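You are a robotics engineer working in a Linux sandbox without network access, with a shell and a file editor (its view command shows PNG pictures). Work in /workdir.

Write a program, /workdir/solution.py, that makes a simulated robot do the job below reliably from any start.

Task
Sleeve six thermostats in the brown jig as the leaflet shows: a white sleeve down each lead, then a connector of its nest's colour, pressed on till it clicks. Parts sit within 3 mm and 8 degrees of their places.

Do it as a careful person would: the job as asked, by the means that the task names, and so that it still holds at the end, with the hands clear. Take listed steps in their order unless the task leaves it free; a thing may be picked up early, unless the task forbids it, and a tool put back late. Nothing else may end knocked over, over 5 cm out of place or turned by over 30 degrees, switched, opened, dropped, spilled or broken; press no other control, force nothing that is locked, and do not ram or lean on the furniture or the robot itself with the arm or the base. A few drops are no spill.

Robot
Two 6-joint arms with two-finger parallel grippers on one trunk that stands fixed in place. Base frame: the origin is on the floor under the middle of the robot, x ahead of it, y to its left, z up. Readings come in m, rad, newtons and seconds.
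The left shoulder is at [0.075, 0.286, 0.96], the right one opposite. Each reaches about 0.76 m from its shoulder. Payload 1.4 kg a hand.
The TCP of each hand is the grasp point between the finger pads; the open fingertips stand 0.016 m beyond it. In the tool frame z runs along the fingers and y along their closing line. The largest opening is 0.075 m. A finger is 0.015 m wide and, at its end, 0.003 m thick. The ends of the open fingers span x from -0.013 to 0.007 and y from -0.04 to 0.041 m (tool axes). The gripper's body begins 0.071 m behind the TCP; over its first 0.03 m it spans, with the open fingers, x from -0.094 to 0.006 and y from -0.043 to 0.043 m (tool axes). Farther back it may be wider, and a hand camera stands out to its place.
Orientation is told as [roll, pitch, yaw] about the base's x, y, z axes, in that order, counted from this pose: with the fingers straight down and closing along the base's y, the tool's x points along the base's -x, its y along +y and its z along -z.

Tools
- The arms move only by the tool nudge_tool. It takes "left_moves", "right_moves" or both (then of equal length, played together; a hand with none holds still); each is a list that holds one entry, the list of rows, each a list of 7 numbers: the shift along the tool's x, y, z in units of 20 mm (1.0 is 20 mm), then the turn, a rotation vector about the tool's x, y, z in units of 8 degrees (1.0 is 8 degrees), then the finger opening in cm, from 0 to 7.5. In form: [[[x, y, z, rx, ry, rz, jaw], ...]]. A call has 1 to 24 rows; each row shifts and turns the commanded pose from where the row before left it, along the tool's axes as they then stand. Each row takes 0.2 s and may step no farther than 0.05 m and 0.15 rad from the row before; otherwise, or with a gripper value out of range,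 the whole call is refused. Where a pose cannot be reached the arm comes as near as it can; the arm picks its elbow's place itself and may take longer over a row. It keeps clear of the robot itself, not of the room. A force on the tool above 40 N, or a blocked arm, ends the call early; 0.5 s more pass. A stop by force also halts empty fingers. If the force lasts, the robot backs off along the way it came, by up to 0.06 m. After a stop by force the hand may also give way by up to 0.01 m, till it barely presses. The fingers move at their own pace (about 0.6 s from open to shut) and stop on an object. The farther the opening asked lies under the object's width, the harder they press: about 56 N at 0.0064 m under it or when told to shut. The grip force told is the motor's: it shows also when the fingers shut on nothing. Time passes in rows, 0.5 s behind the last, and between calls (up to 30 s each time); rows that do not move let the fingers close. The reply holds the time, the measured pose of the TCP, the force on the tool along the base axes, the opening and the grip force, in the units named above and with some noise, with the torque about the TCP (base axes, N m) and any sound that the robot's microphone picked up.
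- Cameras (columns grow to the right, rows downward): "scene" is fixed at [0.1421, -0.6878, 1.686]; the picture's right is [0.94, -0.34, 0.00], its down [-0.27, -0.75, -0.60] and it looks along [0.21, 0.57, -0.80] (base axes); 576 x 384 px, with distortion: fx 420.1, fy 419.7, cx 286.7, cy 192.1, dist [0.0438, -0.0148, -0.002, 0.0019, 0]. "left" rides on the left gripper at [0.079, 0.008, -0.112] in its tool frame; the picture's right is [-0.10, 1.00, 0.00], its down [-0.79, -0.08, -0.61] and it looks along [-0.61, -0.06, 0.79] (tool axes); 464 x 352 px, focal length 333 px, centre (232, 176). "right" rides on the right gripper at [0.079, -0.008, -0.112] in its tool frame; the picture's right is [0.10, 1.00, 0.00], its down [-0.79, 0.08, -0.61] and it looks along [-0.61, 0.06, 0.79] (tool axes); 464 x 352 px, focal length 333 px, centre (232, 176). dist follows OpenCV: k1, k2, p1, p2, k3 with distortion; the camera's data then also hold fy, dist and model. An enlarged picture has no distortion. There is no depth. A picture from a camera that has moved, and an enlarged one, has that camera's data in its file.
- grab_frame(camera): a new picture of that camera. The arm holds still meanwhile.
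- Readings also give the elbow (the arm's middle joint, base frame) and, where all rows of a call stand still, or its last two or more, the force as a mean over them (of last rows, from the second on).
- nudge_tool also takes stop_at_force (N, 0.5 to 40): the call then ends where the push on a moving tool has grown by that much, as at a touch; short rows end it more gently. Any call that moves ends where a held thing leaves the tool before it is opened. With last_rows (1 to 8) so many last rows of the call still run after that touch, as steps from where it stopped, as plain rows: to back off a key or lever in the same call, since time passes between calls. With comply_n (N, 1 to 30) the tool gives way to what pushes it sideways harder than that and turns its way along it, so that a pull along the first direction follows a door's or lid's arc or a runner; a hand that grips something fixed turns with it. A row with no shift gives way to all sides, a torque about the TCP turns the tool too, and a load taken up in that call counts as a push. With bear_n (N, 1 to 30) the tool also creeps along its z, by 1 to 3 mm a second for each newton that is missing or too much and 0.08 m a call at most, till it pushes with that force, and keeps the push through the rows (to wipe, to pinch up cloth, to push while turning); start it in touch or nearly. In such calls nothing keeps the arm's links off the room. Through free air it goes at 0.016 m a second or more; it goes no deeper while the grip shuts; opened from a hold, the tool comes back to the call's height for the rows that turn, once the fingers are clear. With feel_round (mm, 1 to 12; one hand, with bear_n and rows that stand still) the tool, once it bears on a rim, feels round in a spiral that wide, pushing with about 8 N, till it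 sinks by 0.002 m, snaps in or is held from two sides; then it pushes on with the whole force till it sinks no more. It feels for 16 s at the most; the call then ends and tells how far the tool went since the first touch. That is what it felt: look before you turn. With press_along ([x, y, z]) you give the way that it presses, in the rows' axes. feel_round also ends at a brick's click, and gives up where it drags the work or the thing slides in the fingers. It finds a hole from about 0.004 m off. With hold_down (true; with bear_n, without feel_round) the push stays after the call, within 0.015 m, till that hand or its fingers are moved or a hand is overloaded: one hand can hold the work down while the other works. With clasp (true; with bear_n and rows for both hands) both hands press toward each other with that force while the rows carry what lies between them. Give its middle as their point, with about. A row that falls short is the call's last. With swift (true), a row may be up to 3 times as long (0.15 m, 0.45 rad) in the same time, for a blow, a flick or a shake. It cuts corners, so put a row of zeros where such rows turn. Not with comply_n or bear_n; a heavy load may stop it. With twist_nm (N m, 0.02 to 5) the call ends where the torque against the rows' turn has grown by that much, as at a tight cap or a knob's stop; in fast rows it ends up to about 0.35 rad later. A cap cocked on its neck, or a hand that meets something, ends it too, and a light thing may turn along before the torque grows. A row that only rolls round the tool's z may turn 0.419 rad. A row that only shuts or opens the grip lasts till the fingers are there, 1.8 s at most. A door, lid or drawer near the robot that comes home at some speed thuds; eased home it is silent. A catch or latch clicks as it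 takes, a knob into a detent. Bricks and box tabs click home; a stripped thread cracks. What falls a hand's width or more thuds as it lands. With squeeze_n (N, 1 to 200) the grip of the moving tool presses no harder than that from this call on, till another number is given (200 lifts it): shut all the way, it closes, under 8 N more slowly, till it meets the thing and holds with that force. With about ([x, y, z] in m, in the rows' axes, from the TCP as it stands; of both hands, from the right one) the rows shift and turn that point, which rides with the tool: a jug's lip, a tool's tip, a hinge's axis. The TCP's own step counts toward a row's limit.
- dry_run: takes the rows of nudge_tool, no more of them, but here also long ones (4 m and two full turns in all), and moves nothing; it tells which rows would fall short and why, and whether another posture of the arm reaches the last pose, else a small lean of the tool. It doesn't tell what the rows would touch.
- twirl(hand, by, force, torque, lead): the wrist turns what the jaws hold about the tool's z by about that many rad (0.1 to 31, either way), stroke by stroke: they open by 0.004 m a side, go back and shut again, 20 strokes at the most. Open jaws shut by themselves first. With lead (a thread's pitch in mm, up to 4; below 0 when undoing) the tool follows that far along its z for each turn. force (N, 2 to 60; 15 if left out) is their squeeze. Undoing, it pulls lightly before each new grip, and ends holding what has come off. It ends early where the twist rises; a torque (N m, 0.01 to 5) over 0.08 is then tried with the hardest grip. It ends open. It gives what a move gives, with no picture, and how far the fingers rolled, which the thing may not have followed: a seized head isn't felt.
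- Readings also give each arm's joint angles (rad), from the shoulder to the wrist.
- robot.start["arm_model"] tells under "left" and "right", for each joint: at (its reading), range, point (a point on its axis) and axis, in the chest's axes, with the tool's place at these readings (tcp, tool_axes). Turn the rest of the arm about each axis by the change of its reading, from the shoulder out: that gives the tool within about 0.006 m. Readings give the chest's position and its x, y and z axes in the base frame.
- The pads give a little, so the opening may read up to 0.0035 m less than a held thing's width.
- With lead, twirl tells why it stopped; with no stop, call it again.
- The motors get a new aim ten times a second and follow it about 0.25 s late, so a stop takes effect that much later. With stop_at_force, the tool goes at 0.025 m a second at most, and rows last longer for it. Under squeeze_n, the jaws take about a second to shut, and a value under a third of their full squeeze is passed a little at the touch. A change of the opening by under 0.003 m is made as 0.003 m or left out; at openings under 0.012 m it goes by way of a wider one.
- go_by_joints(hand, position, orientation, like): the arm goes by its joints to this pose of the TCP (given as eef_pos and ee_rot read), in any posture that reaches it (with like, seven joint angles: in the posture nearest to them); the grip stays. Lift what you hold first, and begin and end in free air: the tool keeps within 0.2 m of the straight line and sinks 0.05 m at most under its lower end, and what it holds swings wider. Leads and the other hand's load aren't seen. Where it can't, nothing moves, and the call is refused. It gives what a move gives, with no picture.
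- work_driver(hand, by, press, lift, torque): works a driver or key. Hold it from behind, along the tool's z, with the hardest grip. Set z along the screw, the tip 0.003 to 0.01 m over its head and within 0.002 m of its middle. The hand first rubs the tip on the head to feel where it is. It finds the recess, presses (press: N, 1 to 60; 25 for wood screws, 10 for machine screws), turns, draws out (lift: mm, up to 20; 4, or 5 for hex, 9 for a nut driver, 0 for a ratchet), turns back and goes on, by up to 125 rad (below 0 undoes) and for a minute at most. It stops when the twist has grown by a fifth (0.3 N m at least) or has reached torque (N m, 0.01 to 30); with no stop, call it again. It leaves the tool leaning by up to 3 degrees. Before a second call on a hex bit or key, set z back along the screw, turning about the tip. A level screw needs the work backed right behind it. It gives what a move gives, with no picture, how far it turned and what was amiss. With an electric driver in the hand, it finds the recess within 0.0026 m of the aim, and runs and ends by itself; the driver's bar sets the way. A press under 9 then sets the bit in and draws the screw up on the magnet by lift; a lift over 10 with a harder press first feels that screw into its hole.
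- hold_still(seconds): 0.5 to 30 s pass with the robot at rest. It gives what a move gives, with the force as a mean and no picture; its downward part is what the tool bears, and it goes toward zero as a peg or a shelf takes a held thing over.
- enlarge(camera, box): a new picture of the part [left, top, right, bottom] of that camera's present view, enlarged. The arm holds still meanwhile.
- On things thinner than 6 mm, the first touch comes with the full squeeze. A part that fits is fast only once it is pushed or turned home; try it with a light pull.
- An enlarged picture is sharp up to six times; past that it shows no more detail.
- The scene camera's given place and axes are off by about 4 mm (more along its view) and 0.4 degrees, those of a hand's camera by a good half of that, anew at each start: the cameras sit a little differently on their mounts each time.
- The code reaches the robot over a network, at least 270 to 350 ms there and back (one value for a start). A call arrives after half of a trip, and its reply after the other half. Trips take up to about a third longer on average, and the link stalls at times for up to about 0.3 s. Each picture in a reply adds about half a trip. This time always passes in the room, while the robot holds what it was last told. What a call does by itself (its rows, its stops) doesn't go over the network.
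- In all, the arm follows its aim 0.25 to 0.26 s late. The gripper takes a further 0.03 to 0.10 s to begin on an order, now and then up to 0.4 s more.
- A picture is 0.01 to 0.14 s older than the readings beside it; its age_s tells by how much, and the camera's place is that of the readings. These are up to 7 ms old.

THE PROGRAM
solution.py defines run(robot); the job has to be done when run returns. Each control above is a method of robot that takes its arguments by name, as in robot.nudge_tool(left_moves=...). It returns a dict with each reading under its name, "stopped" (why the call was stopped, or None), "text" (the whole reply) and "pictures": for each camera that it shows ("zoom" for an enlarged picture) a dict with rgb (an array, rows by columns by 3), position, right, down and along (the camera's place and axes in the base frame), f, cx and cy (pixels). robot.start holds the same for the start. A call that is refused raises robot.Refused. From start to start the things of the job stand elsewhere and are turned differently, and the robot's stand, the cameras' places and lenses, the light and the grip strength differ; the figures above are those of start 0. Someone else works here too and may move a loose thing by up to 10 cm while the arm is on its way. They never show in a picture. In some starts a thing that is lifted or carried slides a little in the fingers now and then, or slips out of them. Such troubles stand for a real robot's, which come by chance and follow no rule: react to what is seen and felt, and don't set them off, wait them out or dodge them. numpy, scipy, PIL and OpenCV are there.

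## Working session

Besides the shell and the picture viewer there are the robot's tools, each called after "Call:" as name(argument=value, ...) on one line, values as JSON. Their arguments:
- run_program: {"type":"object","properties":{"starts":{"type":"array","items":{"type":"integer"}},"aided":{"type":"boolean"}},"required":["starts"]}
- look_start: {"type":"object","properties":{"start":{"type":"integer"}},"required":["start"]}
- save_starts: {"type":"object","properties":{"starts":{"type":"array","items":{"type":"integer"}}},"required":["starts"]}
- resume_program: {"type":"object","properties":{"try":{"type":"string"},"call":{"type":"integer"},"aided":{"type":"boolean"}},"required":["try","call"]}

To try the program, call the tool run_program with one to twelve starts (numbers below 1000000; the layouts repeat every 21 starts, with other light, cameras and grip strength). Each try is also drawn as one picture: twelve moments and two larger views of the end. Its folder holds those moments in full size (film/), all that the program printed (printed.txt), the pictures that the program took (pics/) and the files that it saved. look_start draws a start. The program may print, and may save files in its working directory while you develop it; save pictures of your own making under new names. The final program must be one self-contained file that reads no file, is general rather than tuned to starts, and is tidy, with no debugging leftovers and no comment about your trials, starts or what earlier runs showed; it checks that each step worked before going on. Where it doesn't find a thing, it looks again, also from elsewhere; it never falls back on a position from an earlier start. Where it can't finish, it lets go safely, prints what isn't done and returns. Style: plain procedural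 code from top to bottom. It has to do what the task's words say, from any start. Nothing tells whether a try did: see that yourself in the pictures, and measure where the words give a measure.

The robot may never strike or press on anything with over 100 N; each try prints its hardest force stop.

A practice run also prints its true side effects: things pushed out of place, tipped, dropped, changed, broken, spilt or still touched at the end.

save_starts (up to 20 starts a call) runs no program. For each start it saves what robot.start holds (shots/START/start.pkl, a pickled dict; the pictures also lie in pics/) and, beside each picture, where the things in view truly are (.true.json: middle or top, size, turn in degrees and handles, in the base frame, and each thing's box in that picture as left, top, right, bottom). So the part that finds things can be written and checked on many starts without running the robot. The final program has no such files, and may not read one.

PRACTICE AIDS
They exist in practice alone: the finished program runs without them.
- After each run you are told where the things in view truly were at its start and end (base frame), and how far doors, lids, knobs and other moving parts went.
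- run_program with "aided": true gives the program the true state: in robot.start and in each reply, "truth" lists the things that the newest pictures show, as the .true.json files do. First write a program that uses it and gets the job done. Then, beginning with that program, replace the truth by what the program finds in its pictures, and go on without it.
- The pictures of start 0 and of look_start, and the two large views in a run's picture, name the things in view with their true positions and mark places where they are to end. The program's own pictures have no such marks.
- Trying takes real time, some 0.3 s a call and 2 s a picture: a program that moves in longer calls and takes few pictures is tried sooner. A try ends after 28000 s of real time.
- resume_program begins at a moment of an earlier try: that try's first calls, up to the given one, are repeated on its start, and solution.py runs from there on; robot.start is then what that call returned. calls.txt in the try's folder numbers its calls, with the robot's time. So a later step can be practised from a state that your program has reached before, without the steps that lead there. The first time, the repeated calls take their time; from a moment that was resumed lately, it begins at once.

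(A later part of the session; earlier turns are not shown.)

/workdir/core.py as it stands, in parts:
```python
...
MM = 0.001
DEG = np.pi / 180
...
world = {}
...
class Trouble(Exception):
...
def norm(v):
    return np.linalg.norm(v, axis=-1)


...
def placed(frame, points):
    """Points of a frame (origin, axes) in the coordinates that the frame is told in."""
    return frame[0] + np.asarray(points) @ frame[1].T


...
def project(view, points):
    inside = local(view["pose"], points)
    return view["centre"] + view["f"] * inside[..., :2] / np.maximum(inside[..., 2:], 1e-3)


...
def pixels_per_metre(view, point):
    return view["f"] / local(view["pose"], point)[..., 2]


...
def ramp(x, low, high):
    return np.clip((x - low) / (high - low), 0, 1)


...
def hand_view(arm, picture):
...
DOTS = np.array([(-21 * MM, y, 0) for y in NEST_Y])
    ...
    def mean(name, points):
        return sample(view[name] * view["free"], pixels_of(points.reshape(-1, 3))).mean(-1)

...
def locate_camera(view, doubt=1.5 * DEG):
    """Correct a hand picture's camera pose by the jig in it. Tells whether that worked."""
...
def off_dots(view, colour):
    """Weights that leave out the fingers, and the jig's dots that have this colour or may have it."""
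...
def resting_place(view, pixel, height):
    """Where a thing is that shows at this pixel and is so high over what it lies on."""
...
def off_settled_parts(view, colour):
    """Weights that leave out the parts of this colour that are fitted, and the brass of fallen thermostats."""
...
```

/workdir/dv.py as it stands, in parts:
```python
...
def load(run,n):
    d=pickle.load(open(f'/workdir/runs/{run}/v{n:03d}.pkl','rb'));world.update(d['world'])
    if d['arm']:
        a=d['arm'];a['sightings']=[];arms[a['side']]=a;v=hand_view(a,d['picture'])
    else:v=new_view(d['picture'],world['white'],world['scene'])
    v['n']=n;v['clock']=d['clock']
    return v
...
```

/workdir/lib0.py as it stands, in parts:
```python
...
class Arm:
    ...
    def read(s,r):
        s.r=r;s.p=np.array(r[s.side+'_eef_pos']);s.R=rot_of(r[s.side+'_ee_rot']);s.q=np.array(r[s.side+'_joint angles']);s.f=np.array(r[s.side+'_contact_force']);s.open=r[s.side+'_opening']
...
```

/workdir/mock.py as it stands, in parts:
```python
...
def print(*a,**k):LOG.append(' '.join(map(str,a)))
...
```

```bash
cd /workdir && cat src/62_survey.py && cat t54.py
```

```text
# ---------------------------------------------------------------- finding the parts

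# The job lies within this part of the jig's frame; to the left of NEIGHBOUR another job's things begin.
WORK_AREA = np.array([(-0.325, -0.53), (0.39, 0.5)])
NEIGHBOUR = 0.43
# The axes of a connector or a sleeve that lies along x, and of a thermostat that does.
LYING = turn([0, 90 * DEG, 0])
FALLEN = LYING @ yawed(90 * DEG)


def loose(*kinds):
    return [part for part in world["parts"] if part["kind"] in kinds and not part.get("held") and "nest" not in part]


def forget(part):
    world["parts"] = [other for other in world["parts"] if other is not part]
    world["forgotten"].append(part)


def take_in(part):
    """Add a part to the known ones. If it was known at this place before, what went wrong with it then is kept."""
    for old in world["forgotten"]:
        if old["kind"] == part["kind"] and norm(middle_of(old) - middle_of(part)) < 15 * MM and stands(old) == stands(part):
            part.update({key: old[key] for key in ("fails", "hitches", "tried", "sights") if key in old})
    world["parts"].append(part)


def in_work_area(point):
    inside = local(world["jig"], point)[..., :2]
    return np.all((inside > WORK_AREA[0]) & (inside < WORK_AREA[1]), -1)


def behind_something(eye, point):
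    """Whether the line of sight to a point passes through the leaflet or the robot's stand."""
    line = point + np.linspace(0.01, 1, 150)[:, None] * (eye - point)
    return any(box_gap(line, *box).min() < 3 * MM for box in world["screens"])


def resting_place(view, pixel, height):
    """Where a thing is that shows at this pixel and is so high over what it lies on."""
    for level in (HOLDER_TOP, JIG_TOP):
        point = on_level(view, pixel, level + height)
        if support_under(point) == level:
            return point
    return on_level(view, pixel, TABLE + height)


def resting_parts(view, pixel, colour):
    """All the ways in which a part of this colour may rest so that its middle shows at the pixel."""
    yaws = yawed(np.arange(0, 360, 15) * DEG)
    ways = [("connector", CONNECTOR_RADIUS, axes) for axes in yaws[:12] @ LYING] + [("connector", 10 * MM, np.eye(3))]
    if colour == "yellow":
        ways += [("thermostat", 7 * MM, axes) for axes in yaws[:12]]
    return [dict(kind=kind, colour=colour, frame=(resting_place(view, pixel, height) - axes @ MIDDLES[kind], axes))
            for kind, height, axes in ways]


def lead_shows(view, part):
    low, high = (placed(part["frame"], height * UP) for height in (14 * MM, 80 * MM))
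    return find_rod(view, low, high, LEAD_RADIUS, 3 * MM, 3 * MM)[2]


def on_its_dot(part):
    """Whether a part lies on a dot of its own colour, so that only some of it can be told from that."""
    distances = norm(flat(placed(world["jig"], DOTS) - middle_of(part)))
    return distances.min() < 10 * MM and world["colours"][distances.argmin()] == part["colour"]


def explain(view, pixel, colour, extent):
    """The parts that make up a patch of colour of about this extent, roughly."""
    guesses = resting_parts(view, pixel, colour)
    patch = cut_patch(view, guesses[0], extent + 8 * MM, 1500)
    if patch is None or patch["level"] < 0.2:
        return []
    weights, found = patch["weights"].copy(), []
    stamps = [paint(patch, guess["kind"], guess["frame"]).astype(np.float32) for guess in guesses]
    anchor = np.clip(project(patch, middle_of(guesses[0])).round(), 0, np.array(weights.shape[::-1]) - 1).astype(int)
    while len(found) < 3 and np.sum(patch["image"] * weights > 0.5) > (90 if found else 30) * (patch["scale"] * MM) ** 2:
        evidence, options = ((2 * patch["image"] - 1) * weights).astype(np.float32), {}
        for guess, stamp in zip(guesses, stamps):
            gain = cv2.filter2D(evidence, -1, stamp, anchor=tuple(anchor.tolist()), borderType=cv2.BORDER_CONSTANT)
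            if guess["kind"] == "connector" and stands(guess):
                gain -= 0.1 * stamp.sum()
            if gain.max() > options.get(guess["kind"], dict(gain=-np.inf))["gain"]:
                shift = np.array(np.unravel_index(gain.argmax(), gain.shape)[::-1]) - anchor
                height = middle_of(guess)[2] - support_under(middle_of(guess))
                middle = resting_place(patch, project(patch, middle_of(guess)) + shift, height)
                frame = (guess["frame"][0] + middle - middle_of(guess), guess["frame"][1])
                options[guess["kind"]] = dict(guess, frame=frame, gain=gain.max(), match=gain.max() / stamp.sum())
        part = options["connector"]
        if colour == "yellow":
            # Brass is a much duller yellow than the connectors' plastic; a thermostat is also larger and has a lead.
            tone = np.percentile(patch["strength"][patch["image"] * weights > 0.25], 90)
            size = np.clip(options["thermostat"]["gain"] / max(part["gain"], 1), 0.5, 1.5)
            lead = lead_shows(view, options["thermostat"])
            if tone - 0.5 * size - 0.15 * (lead > 0.75) < 0.26:
                part = dict(options["thermostat"], lead=lead)
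        if part["match"] < (0.17 if view.get("located") and on_its_dot(part) else 0.3):
            break
        found.append(part)
        cover = paint(patch, part["kind"], part["frame"])
        weights *= cv2.dilate(cover, np.ones((3, 3), np.uint8), iterations=int(1.5 * MM * patch["scale"]) + 1) < 0.3
    return [part for part in found if local(world["jig"], middle_of(part))[1] < NEIGHBOUR or part.get("lead", 0) > 0.6]


def off_settled_parts(view, colour):
    """Weights that leave out the parts of this colour that are fitted, and the brass of fallen thermostats."""
    free = view["free"].copy()
    for part in world["parts"]:
        if part.get("colour") == colour and not part.get("held") and ("nest" in part or not shows_colour(part)):
            half = (7, 7, 15) if part["kind"] == "connector" else (18, 18, 12)
            blank_out(free, view, placed(part["frame"], MIDDLES[part["kind"]] + block(*((-x, x) for x in half))))
    return free


def parts_in(view, colours=COLOURS):
    """The loose thermostats and connectors that a picture shows."""
    found = []
    for colour in colours:
        free = off_settled_parts(view, colour)
        mask = view[colour] * off_dots(dict(view, free=free), colour) > 0.5
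        labels, count = ndimage.label(ndimage.binary_dilation(mask, iterations=2))
        for label in range(1, count + 1):
            pixels = np.argwhere((labels == label) & mask)[:, ::-1]
            point = resting_place(view, pixels.mean(0), 6 * MM)
            scale = pixels_per_metre(view, point)
            if (len(pixels) < 10 or not 40 < len(pixels) / (scale * MM) ** 2 < 900 or not in_work_area(point)
                    or not in_picture(view, pixels).all() or behind_something(view["pose"][0], point)
                    or unit(view["pose"][0] - point)[2] < 0.4):
                continue
            alone = dict(view, free=free * ((labels == label) | (labels == 0)) * np.maximum(off_steps(view, point), mask))
            found += explain(alone, pixels.mean(0), colour, norm(pixels - pixels.mean(0)).max() / scale)
    return found


def behind_an_arm(view, point):
    balls = np.vstack([balls_of(arm, tool_pose(arm), arm["opening"]) for arm in arms.values() if arm is not view["arm"]])
    return blocked(view["pose"][0], point, balls + [0, 0, 0, 0.02]).any()


def in_plain_view(view, part):
    middle = middle_of(part)
    wide, near = (project(view, middle + grid([-size, 0, size], [-size, 0, size])) for size in (22 * MM, 8 * MM))
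    free = off_dots(dict(view, free=off_settled_parts(view, part["colour"])), part["colour"])
    return (in_picture(view, wide).all() and sample(view["free"], wide).min() > 0.5 and sample(free, near).min() > 0.5
            and not hidden(view["pose"][0], middle, [part]).any() and not behind_an_arm(view, middle)
            and pixels_per_metre(view, middle) > 650 and unit(view["pose"][0] - middle)[2] > 0.5)


def looks_bare(view, part):
    """Whether there is neither the colour of a part where it should be, nor anything that glints."""
    spots = project(view, middle_of(part) + grid(*[np.linspace(-10, 10, 15) * MM] * 2))
    around = project(view, middle_of(part) + edge_ring((0, 0, 0), 25 * MM, 30)[:, 0])
    bench = np.median(sample(view["grey"], around))
    glint = sample(view["grey"], spots) > min(1.5 * bench + 10, bench + 35)
    return np.mean(glint | (sample(view[part["colour"]], spots) > 0.5)) < 0.06


def update_parts(view):
    """Bring what is known of the loose parts in line with a picture."""
    found = parts_in(view)
    known = [part for part in loose(*KINDS) if shows_colour(part)]
    pairs = [(norm(flat(middle_of(old) - middle_of(new))), i, j) for i, old in enumerate(known) for j, new in enumerate(found)
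             if old["colour"] == new["colour"]]
    olds, news = set(range(len(known))), set(range(len(found)))
    for distance, i, j in sorted(pairs):
        if i in olds and j in news and distance < 20 * MM:
            olds.remove(i)
            news.remove(j)
            old, detail = known[i], pixels_per_metre(view, middle_of(known[i]))
            if detail > old["detail"] or (distance > 8 * MM and view["arm"] and in_plain_view(view, old)):
                old.update(found[j], detail=detail, examined=None)
    for i in olds:
        if in_plain_view(view, known[i]) and looks_bare(view, known[i]):
            log("gone", known[i]["kind"], known[i]["colour"], middle_of(known[i]) * 1000) #dbg
            forget(known[i])
    for j in news:
        take_in(dict(found[j], detail=pixels_per_metre(view, middle_of(found[j]))))


def survey():
    """Look over the whole bench with the scene camera, piece by piece. Returns the pictures."""
    for arm in arms.values():
        park(arm)
    whole = camera_of(None)
    places = placed(world["jig"], grid(*(np.arange(low, high, 0.03) for low, high in WORK_AREA.T), TABLE - JIG_TOP)).reshape(-1, 3)
    pixels = project(whole, places)
    open_ = in_picture(whole, pixels, 8) & [not behind_something(whole["pose"][0], place) for place in places]
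    covers = np.all(abs(pixels[:, None] - pixels) < np.array(whole["rgb"].shape[1::-1]) / 6 - 12, -1)
    views = []
    while (covers & open_).sum(1).max() > 3:
        best = (covers & open_).sum(1).argmax()
        views.append(look(None, places[best], 3))
        update_parts(views[-1])
        open_ &= ~covers[best]
    return views


def best_eye(target, spare=(), unlike=(), elevation=70 * DEG):
    """The arm that gets a view of a place best."""
    return min(arms.values(), key=lambda arm: (view_for(arm, target, spare, unlike, elevation=elevation) or [99])[0]
               + 4 * norm(target - arm["base"]))


def go_and_look(arm, target, spare=(), unlike=(), margin=0.015, elevation=70 * DEG):
    """Bring a hand's camera over a place and take in what it shows. Returns the picture."""
    arm["jaw"], barred = max(arm["jaw"], 0.03), []
    while True:
        choice = len(barred) < 3 and view_for(arm, target, spare, [*unlike, *barred], margin, elevation)
        if not choice:
            raise Trouble("the %s hand cannot look there" % arm["side"])
        if attempt(travel, arm, *choice[1]):
            break
        barred.append(unit(target - camera_pose(arm, choice[1])[0]))
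    view = look(arm)
    if locate_camera(view, 2 * DEG if len(arm["sightings"]) > 1 else 4 * DEG if arm["sightings"] else 7 * DEG):
        note_dots(view)
    if arm["sightings"]:
        update_parts(view)
    return view


def reversed_frame(part):
    foot, axes = part["frame"]
    if part["kind"] == "thermostat":
        return foot, axes @ yawed(np.pi)
    return 2 * middle_of(part) - foot, axes @ turn([0, np.pi, 0])


def pin_shows(view, frame):
    """How much the place of a connector's pin stands out from what lies beside it (0 to 1)."""
    line = placed(frame, np.linspace(22, 24.5, 6)[:, None] * MM * UP)
    side = across_view(view, line[0], frame[1][:, 2])
    left, middle, right = (np.log(sample(view["rgb"], project(view, line[:, None] + np.array(offsets)[:, None] * MM * side)) + 15)
                           for offsets in ((-4, -3.5, -3), (-1, 0, 1), (3, 3.5, 4)))
    return ramp(np.minimum(norm(middle - left), norm(middle - right)).mean(), 0.1, 0.7)


def fit_either_way(views, part, ways, reach=3 * MM):
    """Fit a part both ways round. Returns the better frame, how well it fits, and by how much it is better."""
    fits = [fit_part(views, part, ways, reach)]
    fits.append(fit_part(views, dict(part, frame=reversed_frame(dict(part, frame=fits[0][0]))), ways, 2 * MM))
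    scores = [quality + (part["kind"] == "connector") * 0.15 * np.mean([pin_shows(view, frame) for view in views])
              for frame, quality in fits]
    log("  either", [view["n"] for view in views], part["kind"], np.array([f[1] for f in fits]), np.array(scores)) #dbg
    return *fits[int(scores[1] > scores[0])], abs(scores[1] - scores[0])


def doubt_part(part, complaint):
    """Give up on a look at a part; the second time in a row, give up on its being there."""
    part["unseen"] = part.get("unseen", 0) + 1
    if part["unseen"] > 1:
        forget(part)
    raise Trouble("a %s %s" % (part["kind"], complaint))


def sights_to_avoid(part):
    return part.get("sights", [])[-2:] if part.get("fails", 0) + part.get("hitches", 0) > 1 else []


def note_sight(part, view):
    part["sights"] = part.get("sights", []) + [unit(middle_of(part) - view["pose"][0])]


def by_the_jig(part):
    return box_gap(middle_of(part), *world["supports"][0])


def close_up(arm, part, unlike):
    """An enlarged picture of a loose part from above, and the part as it roughly shows there."""
    note_sight(part, go_and_look(arm, middle_of(part), [part], unlike))
    if not any(part is other for other in world["parts"]):
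        raise Trouble("a %s is no longer where it was" % part["kind"])
    view = look_closely(arm, middle_of(part), 0.1)
    if by_the_jig(part) < 15 * MM:
        locate_camera(view, 1 * DEG)
    found = [other for other in parts_in(view, [part["colour"]]) if norm(middle_of(other) - middle_of(part)) < 25 * MM]
    if not found:
        doubt_part(part, "does not show where it should")
    return view, min(found, key=lambda other: norm(middle_of(other) - middle_of(part)))


def near_a_step(point):
    return any(box_gap(point, frame, low, np.add(high, 0.1 * UP)) < 15 * MM for frame, low, high in world["supports"])


def keep_off_walls(part):
    """A connector that seems to reach into a wall lies against it. The more often it was not got, the more room is assumed."""
    least = CONNECTOR_RADIUS + 0.4 * MM * part.get("fails", 0)
    for frame, low, high in world["supports"]:
        middle = local(frame, middle_of(part))
        away = flat(middle - np.clip(middle, low, high))
        if middle[2] < 0 < norm(away) < least:
            part["frame"] = (part["frame"][0] + frame[1] @ (least * unit(away) - away), part["frame"][1])


def examine(arm, part):
    """Find exactly how a loose thermostat or connector lies."""
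    view, rough = close_up(arm, part, sights_to_avoid(part))
    views, ways = [view], ON_LEVEL
    sights = [unit(middle_of(rough) - view["pose"][0])]
    if rough["kind"] == "connector" and not stands(rough) and near_a_step(middle_of(rough)):
        second, other = close_up(arm, part, sights)
        sights.append(unit(middle_of(other) - second["pose"][0]))
        squares = [np.eye(3) - np.outer(sight, sight) for sight in sights]
        middle = np.linalg.solve(sum(squares), squares[0] @ view["pose"][0] + squares[1] @ second["pose"][0])
        on_bench = on_level(view, project(view, middle_of(rough)), TABLE + CONNECTOR_RADIUS)
        if support_under(middle) == JIG_TOP and (middle[2] > TABLE + 9 * MM or box_gap(on_bench, *world["supports"][0]) < -3 * MM):
            views, middle[2] = [view, second], max(middle[2], NEST_FLOOR + CONNECTOR_RADIUS)
            ways = freedom(5 * MM * np.eye(3), 0.2 * rough["frame"][1].T[:2])
        else:
            level = HOLDER_TOP if middle[2] > TABLE + 15 * MM else TABLE
            middle = on_level(view, project(view, middle_of(rough)), level + CONNECTOR_RADIUS)
        rough["frame"] = (rough["frame"][0] + middle - middle_of(rough), rough["frame"][1])
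    frame, quality, _ = fit_either_way([unhidden(one, part) for one in views], rough, ways)
    part.update(kind=rough["kind"], frame=frame, detail=pixels_per_metre(view, frame[0]))
    log("examined", part["kind"], part["colour"], middle_of(part) * 1000, heading(frame[1][:, 0 if stands(part) else 2]) / DEG, frame[1][2, 2], quality) #dbg
    if quality < 0.55:
        doubt_part(part, "could not be made out")
    keep_off_walls(part)
    part.update(unseen=0, examined=arm["side"])


def sleeve_in(hole):
    return dict(kind="sleeve", hole=hole, frame=(placed(world["holder"], hole - HOLE_DEPTH * UP), world["holder"][1]))


def recount_sleeves():
    """Look from three sides whether a sleeve has dropped back into one of the holder's empty holes."""
    middle = placed(world["holder"], HOLDER_SLEEVES.mean(0) + 20 * MM * UP)
    sights, shows = [], []
    for _ in range(3):
        arm = best_eye(middle, loose("sleeve"), sights, 55 * DEG)
        sights.append(unit(middle - go_and_look(arm, middle, loose("sleeve"), sights, elevation=55 * DEG)["pose"][0]))
        view = look_closely(arm, middle, 0.2)
        shows.append([find_rod(view, *placed(world["holder"], hole + np.outer((5, 45), MM * UP)), SLEEVE_RADIUS, 4 * MM, 2 * MM)[2]
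                      for hole in HOLDER_SLEEVES])
    log("recount", np.array(shows).ravel()) #dbg
    for hole, qualities in zip(HOLDER_SLEEVES, np.transpose(shows)):
        known = any(norm(middle_of(part) - middle_of(sleeve_in(hole))) < 15 * MM for part in loose("sleeve"))
        if not known and np.sum(qualities > 0.7) > 1 and qualities[qualities > 0].min() > 0.55:
            take_in(sleeve_in(hole))


def examine_holder(arm, sleeve):
    """Find the holder anew as this hand's camera has it, and with it the sleeves that stand in it."""
    holder = world["holder"]
    go_and_look(arm, holder[0], loose("sleeve"), sights_to_avoid(sleeve))
    view = look_closely(arm, holder[0], 0.24)
    note_sight(sleeve, view)
    x, share = fit_level(view, HOLDER_EDGES, np.r_[holder[0][:2], heading(holder[1][:, 0])], HOLDER_TOP, (16, 8, 4, 2, 2))
    log("holder", view["n"], (x[:2] - holder[0][:2]) / MM, share) #dbg
    if share > 0.4:
        holder = level_frame(x, HOLDER_TOP)
    for part in loose("sleeve"):
        if "hole" in part:
            part["frame"] = (placed(holder, part["hole"] - HOLE_DEPTH * UP), holder[1])
    sleeve["examined"] = arm["side"]
# a red connector on a red dot: recolour the blue dot of 5027 red and try to find and fit the connector
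import os,sys,glob
exec(open('/workdir/dv.py').read())
log=lambda *a:None
r='050_start5027';ims=[]
for n in (54,55,56,57,58,59,60,61,94,95,96,97,98,99,100,101):
    d=pickle.load(open(f'/workdir/runs/{r}/v{n:03d}.pkl','rb'))
    v=load(r,n);locate_camera(v,2*DEG)
    true=dict(kind='connector',colour='red')
    k=project(v,placed(world['jig'],DOTS[1]));yy,xx=np.indices(v['grey'].shape)
    m=(ramp(v['cold']-v['warm'],-0.5,0.5)*(np.hypot(xx-k[0],yy-k[1])<9*MM*pixels_per_metre(v,placed(world['jig'],DOTS[1])))*(v['red']<0.9))[...,None]
    pic=dict(d['picture']);pic['rgb']=(pic['rgb']*(1-m)+m*np.array([215,55,55])).astype(np.uint8)
    v2=hand_view(v['arm'],pic);v2['pose']=v['pose'];v2['n']=n
    part=min([p for p in world['parts'] if p.get('colour')=='red'],key=lambda p:norm(middle_of(p)-np.array([0.515,-0.138,0.758])))
    F=[p for p in parts_in(v2,['red']) if norm(middle_of(p)-np.array([0.515,-0.138,0.758]))<0.03]
    t=''
    for p in F:
        world['parts']=[q for q in world['parts'] if q is not part]
        f,q,mg=fit_either_way([unhidden(v2,p)],p,ON_LEVEL)
        t+=' rough %s match %.2f up %d -> %s yaw %.0f q %.2f margin %.2f'%(middle_of(p)*1000,p['match'],stands(p),middle_of(dict(p,frame=f))*1000,heading(f[1][:,2])/DEG,q,mg)
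    print(n,'zoom' if v['f']>400 else 'wide',t,flush=True)
```

```bash
cd /workdir && cat src/60_parts.py && cat build.py && cat mk.sh
```

```text
# ---------------------------------------------------------------- the parts in pictures

def block(x, y, z):
    return np.array([(a, b, c) for a in x for b in y for c in z]) * MM


def spindle(profile, x=0, y=0):
    """Points round a turned shape, given as pairs of height and radius in mm."""
    return np.vstack([edge_ring((x, y, z), radius, 16)[:, 0] for z, radius in profile]) * MM


# A thermostat's frame lies amid its foot, x toward the grey screw. A connector's or a sleeve's lies in its lower
# end, z along it. Shapes are convex solids in drawing order: points, whether they have the part's colour, and
# for those that can hide the rest, the side from which they do.
LEAD_TOP, LEAD_RADIUS = 94 * MM, 1.2 * MM
SLEEVE_LENGTH, SLEEVE_RADIUS = 66 * MM, 2.5 * MM
CONNECTOR_LENGTH, CONNECTOR_RADIUS = 26 * MM, 4.5 * MM
SLEEVE_FOOT, CONNECTOR_DEPTH = 9 * MM, 12 * MM
SHAPES = dict(
    thermostat=[(block((-13, 13), (-6.5, 6.5), (5.5, 7)), 1, None),
                (block((-8, 4), (6.3, 7.6), (5, 8)), 1, None),
                (block((-2, 10), (-7.6, -6.3), (5, 8)), 1, None),
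                (block((-14, -13), (-4.7, 4.7), (2, 7)), 1, None),
                (spindle([(7, 2), (8.5, 2)], 6, -1), 0, None),
                (spindle([(10, 1.2), (94, 1.2)]), 0, None),
                (block((-15, 15), (8.3, 9), (0, 9)), 0, (0, 1, 0)),
                (block((-15, 15), (-9, -8.3), (0, 9)), 0, (0, -1, 0)),
                (block((14.3, 15), (-9, 9), (0, 9)), 0, (1, 0, 0))],
    connector=[(spindle([(0, 4.5), (17, 4.5), (20, 3.5)]), 1, None),
               (spindle([(20, 2), (24.5, 2), (26, 1.1)]), 0, (0, 0, 1))])
BALL = spindle([(-1, 0), (-0.7, 0.7), (0, 1), (0.7, 0.7), (1, 0)]) / MM
WIDTHS = dict(thermostat=2 * LEAD_RADIUS, sleeve=2 * SLEEVE_RADIUS, connector=2 * CONNECTOR_RADIUS)
MIDDLES = dict(thermostat=7 * MM * UP, connector=10 * MM * UP, sleeve=33 * MM * UP)


def middle_of(part):
    return placed(part["frame"], MIDDLES[part["kind"]])


def moved_frame(frame, x, about):
    spin = turn(x[3:])
    return about + x[:3] + spin @ (frame[0] - about), spin @ frame[1]


def hull_distance(pixels, spots):
    """How far spots lie outside the convex hull of pixels."""
    hull = pixels[cv2.convexHull(pixels.astype(np.float32), returnPoints=False)[:, 0]]
    along = np.roll(hull, -1, 0) - hull
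    real = norm(along) > 1e-3
    normals = unit(along[real]) @ np.array([[0.0, -1.0], [1.0, 0.0]])
    return (spots @ normals.T - dot(hull[real], normals)).max(-1, initial=-1e3)


def paint(patch, kind, frame):
    image = np.zeros(patch["image"].shape)
    eye = local(frame, patch["pose"][0])
    for points, coloured, side in SHAPES[kind]:
        if side is None or dot(eye - points[0], np.array(side)) > 0:
            cover = np.clip(0.5 - hull_distance(project(patch, placed(frame, points)), patch["spots"]), 0, 1)
            image += cover * (coloured - image)
    return image


def colour_strength(view, colour):
    warm, cold = view["warm"], view["cold"]
    return {"red": warm + cold - 0.15, "blue": cold - warm, "yellow": -cold - 1.2 * warm}[colour]


def off_dots(view, colour):
    """Weights that leave out the fingers, and the jig's dots that have this colour or may have it."""
    weights = view["free"].copy()
    for middle, name in zip(DOTS, world["colours"]):
        if name in (colour, None):
            blank_out(weights, view, placed(world["jig"], edge_ring(middle, 8.5 * MM, 20)[:, 0]))
    return weights


def off_steps(view, point):
    """Weights that leave out the fingers, and the top of the jig or the holder if a point lies low behind it."""
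    weights = view["free"].copy()
    nearer = point + np.outer((10, 20, 30), MM * unit(flat(view["pose"][0] - point)))
    for frame, low, high in world["supports"]:
        if point[2] < frame[0][2] - 3 * MM and np.any(support_under(nearer) == frame[0][2]):
            x, y = (np.clip(local(frame, point)[i] / MM + np.array([-40, 40]), low[i] / MM - 1, high[i] / MM + 1) for i in (0, 1))
            blank_out(weights, view, placed(frame, block(x, y, (0,))))
    return weights


def unhidden(view, part):
    """The picture without what may hide a part or be taken for it: a step, the other hand, and the other parts."""
    free, eye = off_steps(view, middle_of(part)), view["pose"][0]
    for arm in arms.values():
        if arm is not view["arm"]:
            for outline in finger_outlines(arm["opening"]):
                blank_out(free, view, placed(tool_pose(arm), outline))
    for other in world["parts"]:
        if other is not part and not other.get("held"):
            for a, b, radius in rods_of(other):
                if other.get("colour") == part.get("colour") or norm(b - eye) < norm(middle_of(part) - eye):
                    blank_out(free, view, np.vstack([end + (radius + 0.7 * MM) * BALL for end in (a, b)]))
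    return dict(view, free=free)


def cut_patch(view, part, margin, detail=2600):
    """The part's surroundings in a picture, scaled down, as the share that each pixel has of the part's colour."""
    corners = project(view, placed(part["frame"], SHAPES[part["kind"]][0][0]))
    scale = pixels_per_metre(view, middle_of(part))
    shrink = max(1, int(round(scale / detail)))
    low = np.clip(corners.min(0) - margin * scale, 0, None).astype(int)
    high = np.minimum(corners.max(0) + margin * scale, view["rgb"].shape[1::-1]).astype(int)
    size = (high - low) // shrink
    if size.min() < 6:
        return None

    def shrunk(image):
        image = image[low[1]:low[1] + size[1] * shrink, low[0]:low[0] + size[0] * shrink]
        return image.reshape(size[1], shrink, size[0], shrink).mean((1, 3))

    weights = off_dots(view, part["colour"])
    if part.get("held"):
        behind = np.ones_like(weights)
        blank_out(behind, view, placed(part["frame"], 1.1 * SHAPES[part["kind"]][0][0]))
        weights = np.maximum(weights, view["free"] * (1 - behind))
    weights = shrunk(weights)
    strength = colour_strength(view, part["colour"])
    inside = shrunk(strength)[(shrunk(view[part["colour"]]) > 0.5) & (weights > 0.5)]
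    if len(inside) < 8:
        return None
    level = np.median(inside)
    return dict(pose=view["pose"], f=view["f"] / shrink, centre=(view["centre"] - low + 0.5) / shrink - 0.5,
                image=shrunk(ramp(strength, 0.25 * level, 0.6 * level)), weights=weights, level=level,
                strength=shrunk(strength), scale=scale / shrink, spots=np.moveaxis(np.indices(size[::-1])[::-1], 0, -1).astype(float))


def freedom(shifts=(), turns=()):
    return np.array([np.r_[v, 0, 0, 0] for v in shifts] + [np.r_[0, 0, 0, v] for v in turns])


ON_LEVEL = freedom(5 * MM * np.eye(3)[:2], [0.2 * UP])


def across_sight(view, part):
    """The ways in which one picture can tell that a part is off, if its height is not known better than its place."""
    side = across_view(view, middle_of(part))
    return freedom(5 * MM * np.array([side, np.cross(unit(middle_of(part) - view["pose"][0]), side)]), [0.2 * UP])


def fit_part(views, part, ways, reach=3 * MM):
    """The part's frame that best explains the pictures, and how well it does (0 to 1).

    ways holds the shifts and turns by which it may be off.
    """
    patches = [cut_patch(view, part, reach + 4 * MM) for view in views]
    if any(patch is None for patch in patches):
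        return part["frame"], 0.0
    x, about = np.zeros(len(ways)), middle_of(part)

    def painted(y):
        return [paint(patch, part["kind"], moved_frame(part["frame"], y @ ways, about)) for patch in patches]

    def misfit(y):
        return np.concatenate([(band * cv2.GaussianBlur((image - patch["image"]) * patch["weights"], (0, 0),
                                                        max(blur * patch["scale"], 0.6))).ravel()
                               for image, patch, band in zip(painted(y), patches, bands)])

    for blur in np.geomspace(reach / 1.5, 0.25 * MM, 6):
        bands = [ramp(cv2.GaussianBlur(image, (0, 0), max((blur + 0.5 * MM) * patch["scale"], 1)), 0, 0.05)
                 for image, patch in zip(painted(x), patches)]
        for _ in range(2):
            miss, slopes = jacobian(misfit, x, 2e-3)
            x -= np.linalg.solve(slopes.T @ slopes + 0.5 * np.eye(len(x)), slopes.T @ miss + 0.5 * x).clip(-1, 1)
    shares = [np.sum(np.minimum(image, patch["image"]) * patch["weights"])
              / max(np.sum(np.maximum(image, patch["image"] * band) * patch["weights"]), 0.4 * image.sum(), 1)
              for image, patch, band in zip(painted(x), patches, bands)]
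    return moved_frame(part["frame"], x @ ways, about), min(shares)


def across_view(view, point, direction=UP):
    """The direction square to both the line of sight and a rod."""
    return unit(np.cross(direction, point - view["pose"][0]))


def find_rod(view, a, b, radius, reach, slant):
    """How far a rod lies beside the line from a to b at both ends, and how clearly its two sides show (0 to 1)."""
    side, pitch = across_view(view, a, b - a), 0.05 * MM
    offsets = np.arange(-int((reach + radius + MM) / pitch), int((reach + radius + MM) / pitch) + 1) * pitch
    stations = np.linspace(0, 1, 60)
    pixels = project(view, a + stations[:, None, None] * (b - a) + offsets[:, None] * side)
    blur = max(0.1 * MM, 0.7 / pixels_per_metre(view, a)) / pitch
    strip = np.log(sample(view["rgb"], pixels) + 15)
    slope = norm(ndimage.gaussian_filter(strip, (1.2, blur, 0), order=(0, 1, 0))) * blur
    visible = ndimage.minimum_filter((sample(view["free"], pixels) > 0.99) & in_picture(view, pixels), (5, int(6 * blur)))
    edge = slope / (slope + 0.03) * visible
    half = int(round(radius / pitch))
    pair = np.sqrt(np.roll(edge, half, 1) * np.roll(edge, -half, 1))
    usable = (np.roll(visible, half, 1) & np.roll(visible, -half, 1))[:, len(offsets) // 2]
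    if usable.sum() < 8:
        return 0.0, 0.0, 0.0
    middle = stations[usable].mean()
    leans = np.arange(-int(slant / (2 * pitch)), int(slant / (2 * pitch)) + 1) * 2 * pitch
    places = np.flatnonzero(abs(offsets) <= reach)
    columns = places + np.round(np.multiply.outer(leans, stations[usable] - middle) / pitch).astype(int)[..., None]
    score = np.take_along_axis(pair[usable][None], columns.clip(0, len(offsets) - 1), 2).mean(1)
    weights = ramp(score, score.max() - 0.02, score.max())
    weights *= abs(places - places[score.max(0).argmax()]) < 0.5 * MM / pitch
    lean, place = weights.sum(1) @ leans / weights.sum(), weights.sum(0) @ offsets[places] / weights.sum()
    return place - middle * lean, place + (1 - middle) * lean, score.max()


def find_end(view, frame, radius, length, reach):
    """How far the lower end of a round part lies beside and above where it is thought to be, and how clearly it shows."""
    foot, axis = frame[0], frame[1][:, 2]
    side = across_view(view, foot, axis)
    near = np.cross(axis, side) * np.sign(np.cross(axis, side) @ (view["pose"][0] - foot))
    underside = (view["pose"][0] - foot) @ axis < -0.1 * norm(view["pose"][0] - foot)
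    angles = np.linspace(-1.3, 1.3, 16)[:, None, None] + np.array([0, 0.01])[:, None]
    arcs = [foot + radius * (np.sin(angles) * side + way * np.cos(angles) * near) for way in ((1, -1) if underside else (1,))]
    flanks = [edge_line(foot + way * radius * side, foot + way * radius * side + reaching * axis, 10)
              for reaching in (length, -4 * MM) for way in (-1, 1)]
    weights = np.r_[np.full(16 * len(arcs), 0.5 / 16 / len(arcs)), np.full(20, 0.5 / 20), np.full(20, -0.15 / 20)]
    pixels = project(view, np.vstack(arcs + flanks))
    along = unit(pixels[:, 1] - pixels[:, 0])
    steps = project(view, foot + MM * np.array([side, axis])) - project(view, foot)
    beside, above = (np.arange(-r, r + 1e-9, 0.15 * MM) for r in reach)
    shifts = grid(beside, above)[..., :2] / MM @ steps
    blur = max(0.8, 0.12 * MM * pixels_per_metre(view, foot))
    image = np.log(view["rgb"] + 15)
    slopes = [ndimage.gaussian_filter(image, (blur, blur, 0), order=order) * blur for order in ((0, 1, 0), (1, 0, 0))]
    score = 0
    for pixel, way, weight in zip(pixels[:, 0], along, weights):
        slope = norm(sample(slopes[0], pixel + shifts) * way[1] - sample(slopes[1], pixel + shifts) * way[0])
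        score = score + weight * slope / (slope + 0.04)
    i, j = np.unravel_index(score.argmax(), score.shape)
    peak = ramp(score, score.max() - 0.04, score.max()) * (norm(grid(beside - beside[i], above - above[j])) < 0.5 * MM)
    return peak.sum(1) @ beside / peak.sum(), peak.sum(0) @ above / peak.sum(), score.max()
import sys,glob,re
final='final' in sys.argv
extra=[a for a in sys.argv[1:] if a.endswith('.py')]
files=sorted(glob.glob('/workdir/src/*.py'))
txt=''.join(open(f).read() for f in files)
if final: txt=''.join(l for l in txt.splitlines(True) if not l.rstrip().endswith('#dbg'))
open('/workdir/core.py','w').write(txt)
for e in extra: txt+='\n\n'+open(e).read()
if 'core' not in sys.argv: open('/workdir/solution.py','w').write(txt)
compile(txt,'solution.py','exec')
#!/bin/bash
# mk.sh layouts...
cd /workdir; python3 build.py core; echo "$@" | tr ' ' '\n' | xargs -P2 -n1 python3 mock.py 2>&1 | sort -n | cut -c1-${W:-260}
```

```bash
cd /workdir && python3 build.py core && cat > t55.py <<'EOF'
import os,sys,glob
exec(open('/workdir/dv.py').read())
log=lambda *a:None
r='050_start5027';ims=[]
for n in (54,55,57,61,96,97,101):
    d=pickle.load(open(f'/workdir/runs/{r}/v{n:03d}.pkl','rb'))
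    v=load(r,n);locate_camera(v,2*DEG)
    k=project(v,placed(world['jig'],DOTS[1]));yy,xx=np.indices(v['grey'].shape)
    m=(ramp(v['cold']-v['warm'],-0.5,0.5)*(np.hypot(xx-k[0],yy-k[1])<9*MM*pixels_per_metre(v,placed(world['jig'],DOTS[1])))*(v['red']<0.9))[...,None]
    pic=dict(d['picture']);pic['rgb']=(pic['rgb']*(1-m)+m*np.array([215,55,55])).astype(np.uint8)
    v2=hand_view(v['arm'],pic);v2['pose']=v['pose'];v2['n']=n
    print(n,world['colours'],v2.get('located'),v.get('located'))
    free = off_settled_parts(v2,'red')
    mask = v2['red'] * off_dots(dict(v2, free=free), 'red') > 0.5
    labels, count = ndimage.label(ndimage.binary_dilation(mask, iterations=2))
    for label in range(1, count + 1):
        pixels = np.argwhere((labels == label) & mask)[:, ::-1]
        point = resting_place(v2, pixels.mean(0), 6 * MM)
        scale = pixels_per_metre(v2, point)
        if norm(point-np.array([0.515,-0.138,0.758]))<0.03: print('   ',point*1000,len(pixels),len(pixels)/(scale*MM)**2)
    im=pic['rgb'].copy();im[mask]=(0,255,0)
    ims.append(im)
from PIL import Image
h=min(i.shape[0] for i in ims);w=min(i.shape[1] for i in ims)
ims=[i[:h,:w] for i in ims]+[np.zeros((h,w,3),np.uint8)]
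Image.fromarray(np.vstack([np.hstack(ims[:4]),np.hstack(ims[4:8])])).save('pics/a.png')
EOF
python3 t55.py
```

```text
54 ['red', 'red', 'yellow', 'blue', 'red', 'yellow'] None None
55 ['red', 'red', 'yellow', 'blue', 'red', 'yellow'] None None
57 ['red', 'red', 'yellow', 'blue', 'red', 'yellow'] None True
    [ 517.24 -148.61  760.  ] 211 9.486375866360753
    [ 510.03 -134.08  760.  ] 1062 49.42240035332988
    [ 523.61 -146.12  760.  ] 5 0.23199495103834566
61 ['red', 'red', 'yellow', 'blue', 'red', 'yellow'] None True
    [ 517.13 -148.64  760.  ] 242 10.800526911733344
    [ 509.88 -134.22  760.  ] 1084 50.0075942324094
    [ 523.24 -146.34  760.  ] 1 0.045991457896986845
96 ['red', 'red', 'yellow', 'blue', 'red', 'yellow'] None True
    [ 516.6  -148.93  760.  ] 19 11.492976513862832
    [ 509.97 -134.42  760.  ] 90 56.42109040640039
97 ['red', 'red', 'yellow', 'blue', 'red', 'yellow'] None True
    [ 516.82 -148.5   760.  ] 244 10.948568706288997
    [ 509.83 -134.34  760.  ] 1102 51.07666903494926
    [ 523.7  -145.89  760.  ] 1 0.04643027376344493
101 ['red', 'red', 'yellow', 'blue', 'red', 'yellow'] None True
    [ 517.  -148.5  760. ] 234 10.608219725804432
    [ 509.81 -134.32  760.  ] 1079 50.46791596622929
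```

View /workdir/pics/a.png

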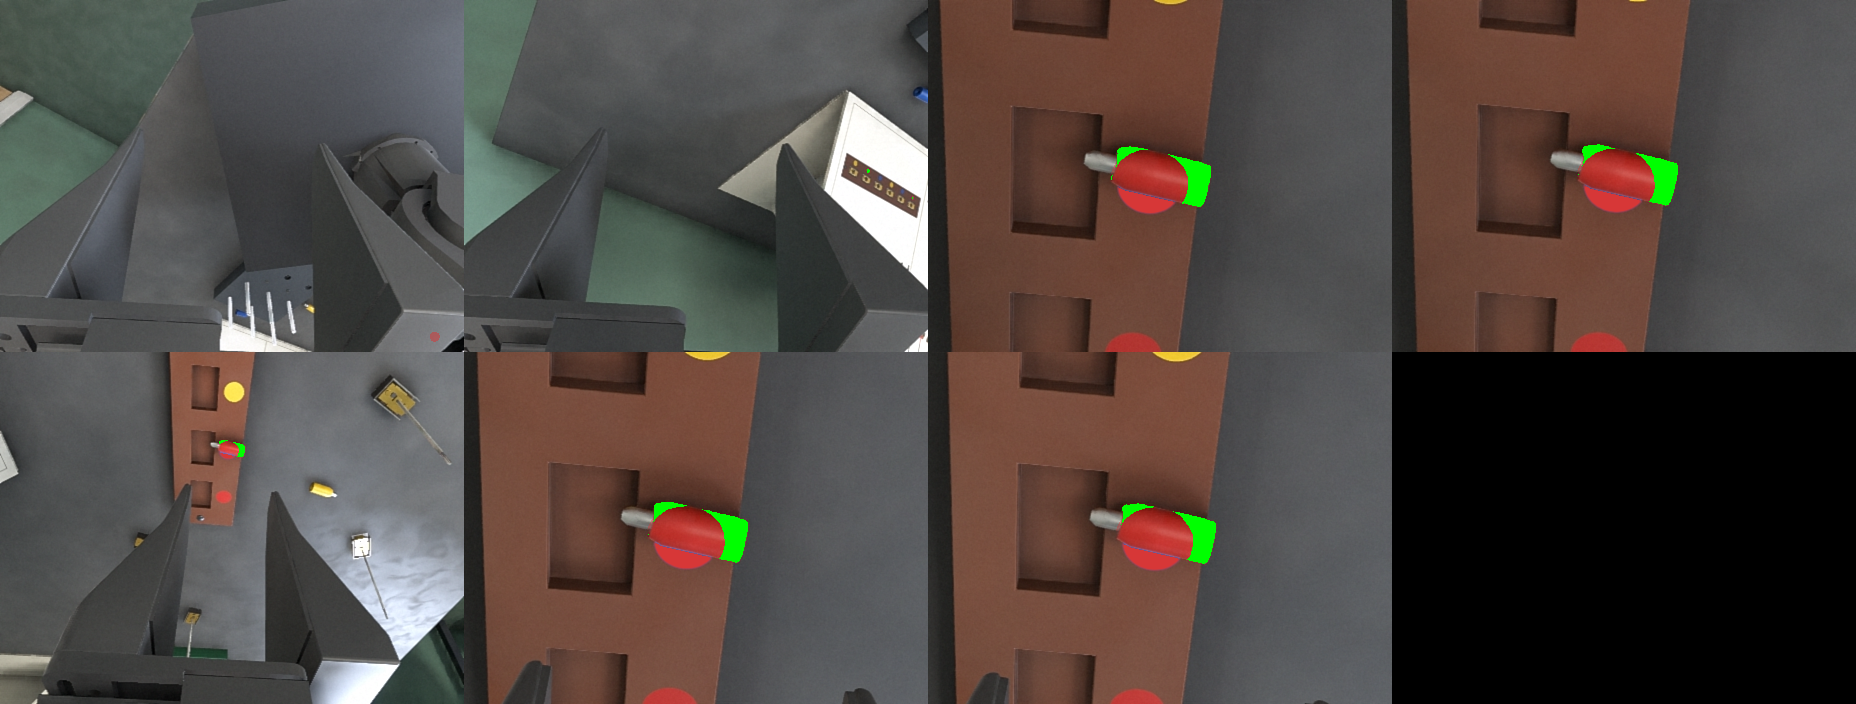

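```bash
cd /workdir && sed -i "s/v2\['pose'\]=v\['pose'\];v2\['n'\]=n/v2['pose']=v['pose'];v2['n']=n;v2['located']=v.get('located')/" t54.py && python3 t54.py
```

```text
54 wide 
55 wide 
56 wide  rough [ 514.07 -139.3   758.5 ] match 0.26 up 0 -> [ 514.55 -139.69  758.5 ] yaw -57 q 0.78 margin 0.17
57 zoom  rough [ 515.67 -138.47  758.5 ] match 0.22 up 0 -> [ 515.53 -139.27  758.5 ] yaw -55 q 0.76 margin 0.19
58 wide  rough [ 513.8  -138.27  758.5 ] match 0.38 up 0 -> [ 514.8  -139.64  758.5 ] yaw -53 q 0.79 margin 0.22
59 zoom  rough [ 514.91 -138.16  758.5 ] match 0.33 up 0 -> [ 515.5  -139.44  758.5 ] yaw -53 q 0.93 margin 0.26
60 wide  rough [ 514.15 -138.9   758.5 ] match 0.25 up 0 -> [ 514.63 -139.49  758.5 ] yaw -56 q 0.77 margin 0.17
61 zoom  rough [ 515.5  -138.58  758.5 ] match 0.22 up 0 -> [ 515.44 -139.34  758.5 ] yaw -55 q 0.78 margin 0.19
94 wide  rough [ 514.9  -138.49  758.5 ] match 0.48 up 0 -> [ 514.97 -139.3   758.5 ] yaw -56 q 0.90 margin 0.19
95 zoom  rough [ 515.02 -138.63  758.5 ] match 0.42 up 0 -> [ 515.38 -139.27  758.5 ] yaw -54 q 0.95 margin 0.23
96 wide  rough [ 514.34 -139.12  758.5 ] match 0.27 up 0 -> [ 514.71 -139.71  758.5 ] yaw -57 q 0.77 margin 0.15
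97 zoom  rough [ 515.49 -138.7   758.5 ] match 0.23 up 0 -> [ 515.35 -139.32  758.5 ] yaw -54 q 0.80 margin 0.20
98 wide  rough [ 514.89 -139.62  758.5 ] match 0.40 up 0 -> [ 514.91 -139.71  758.5 ] yaw -52 q 0.80 margin 0.21
99 zoom  rough [ 514.89 -138.21  758.5 ] match 0.34 up 0 -> [ 515.49 -139.45  758.5 ] yaw -53 q 0.93 margin 0.26
100 wide  rough [ 514.32 -138.89  758.5 ] match 0.24 up 0 -> [ 514.71 -139.44  758.5 ] yaw -58 q 0.76 margin 0.14
101 zoom  rough [ 515.5  -138.68  758.5 ] match 0.23 up 0 -> [ 515.36 -139.34  758.5 ] yaw -54 q 0.79 margin 0.20
```

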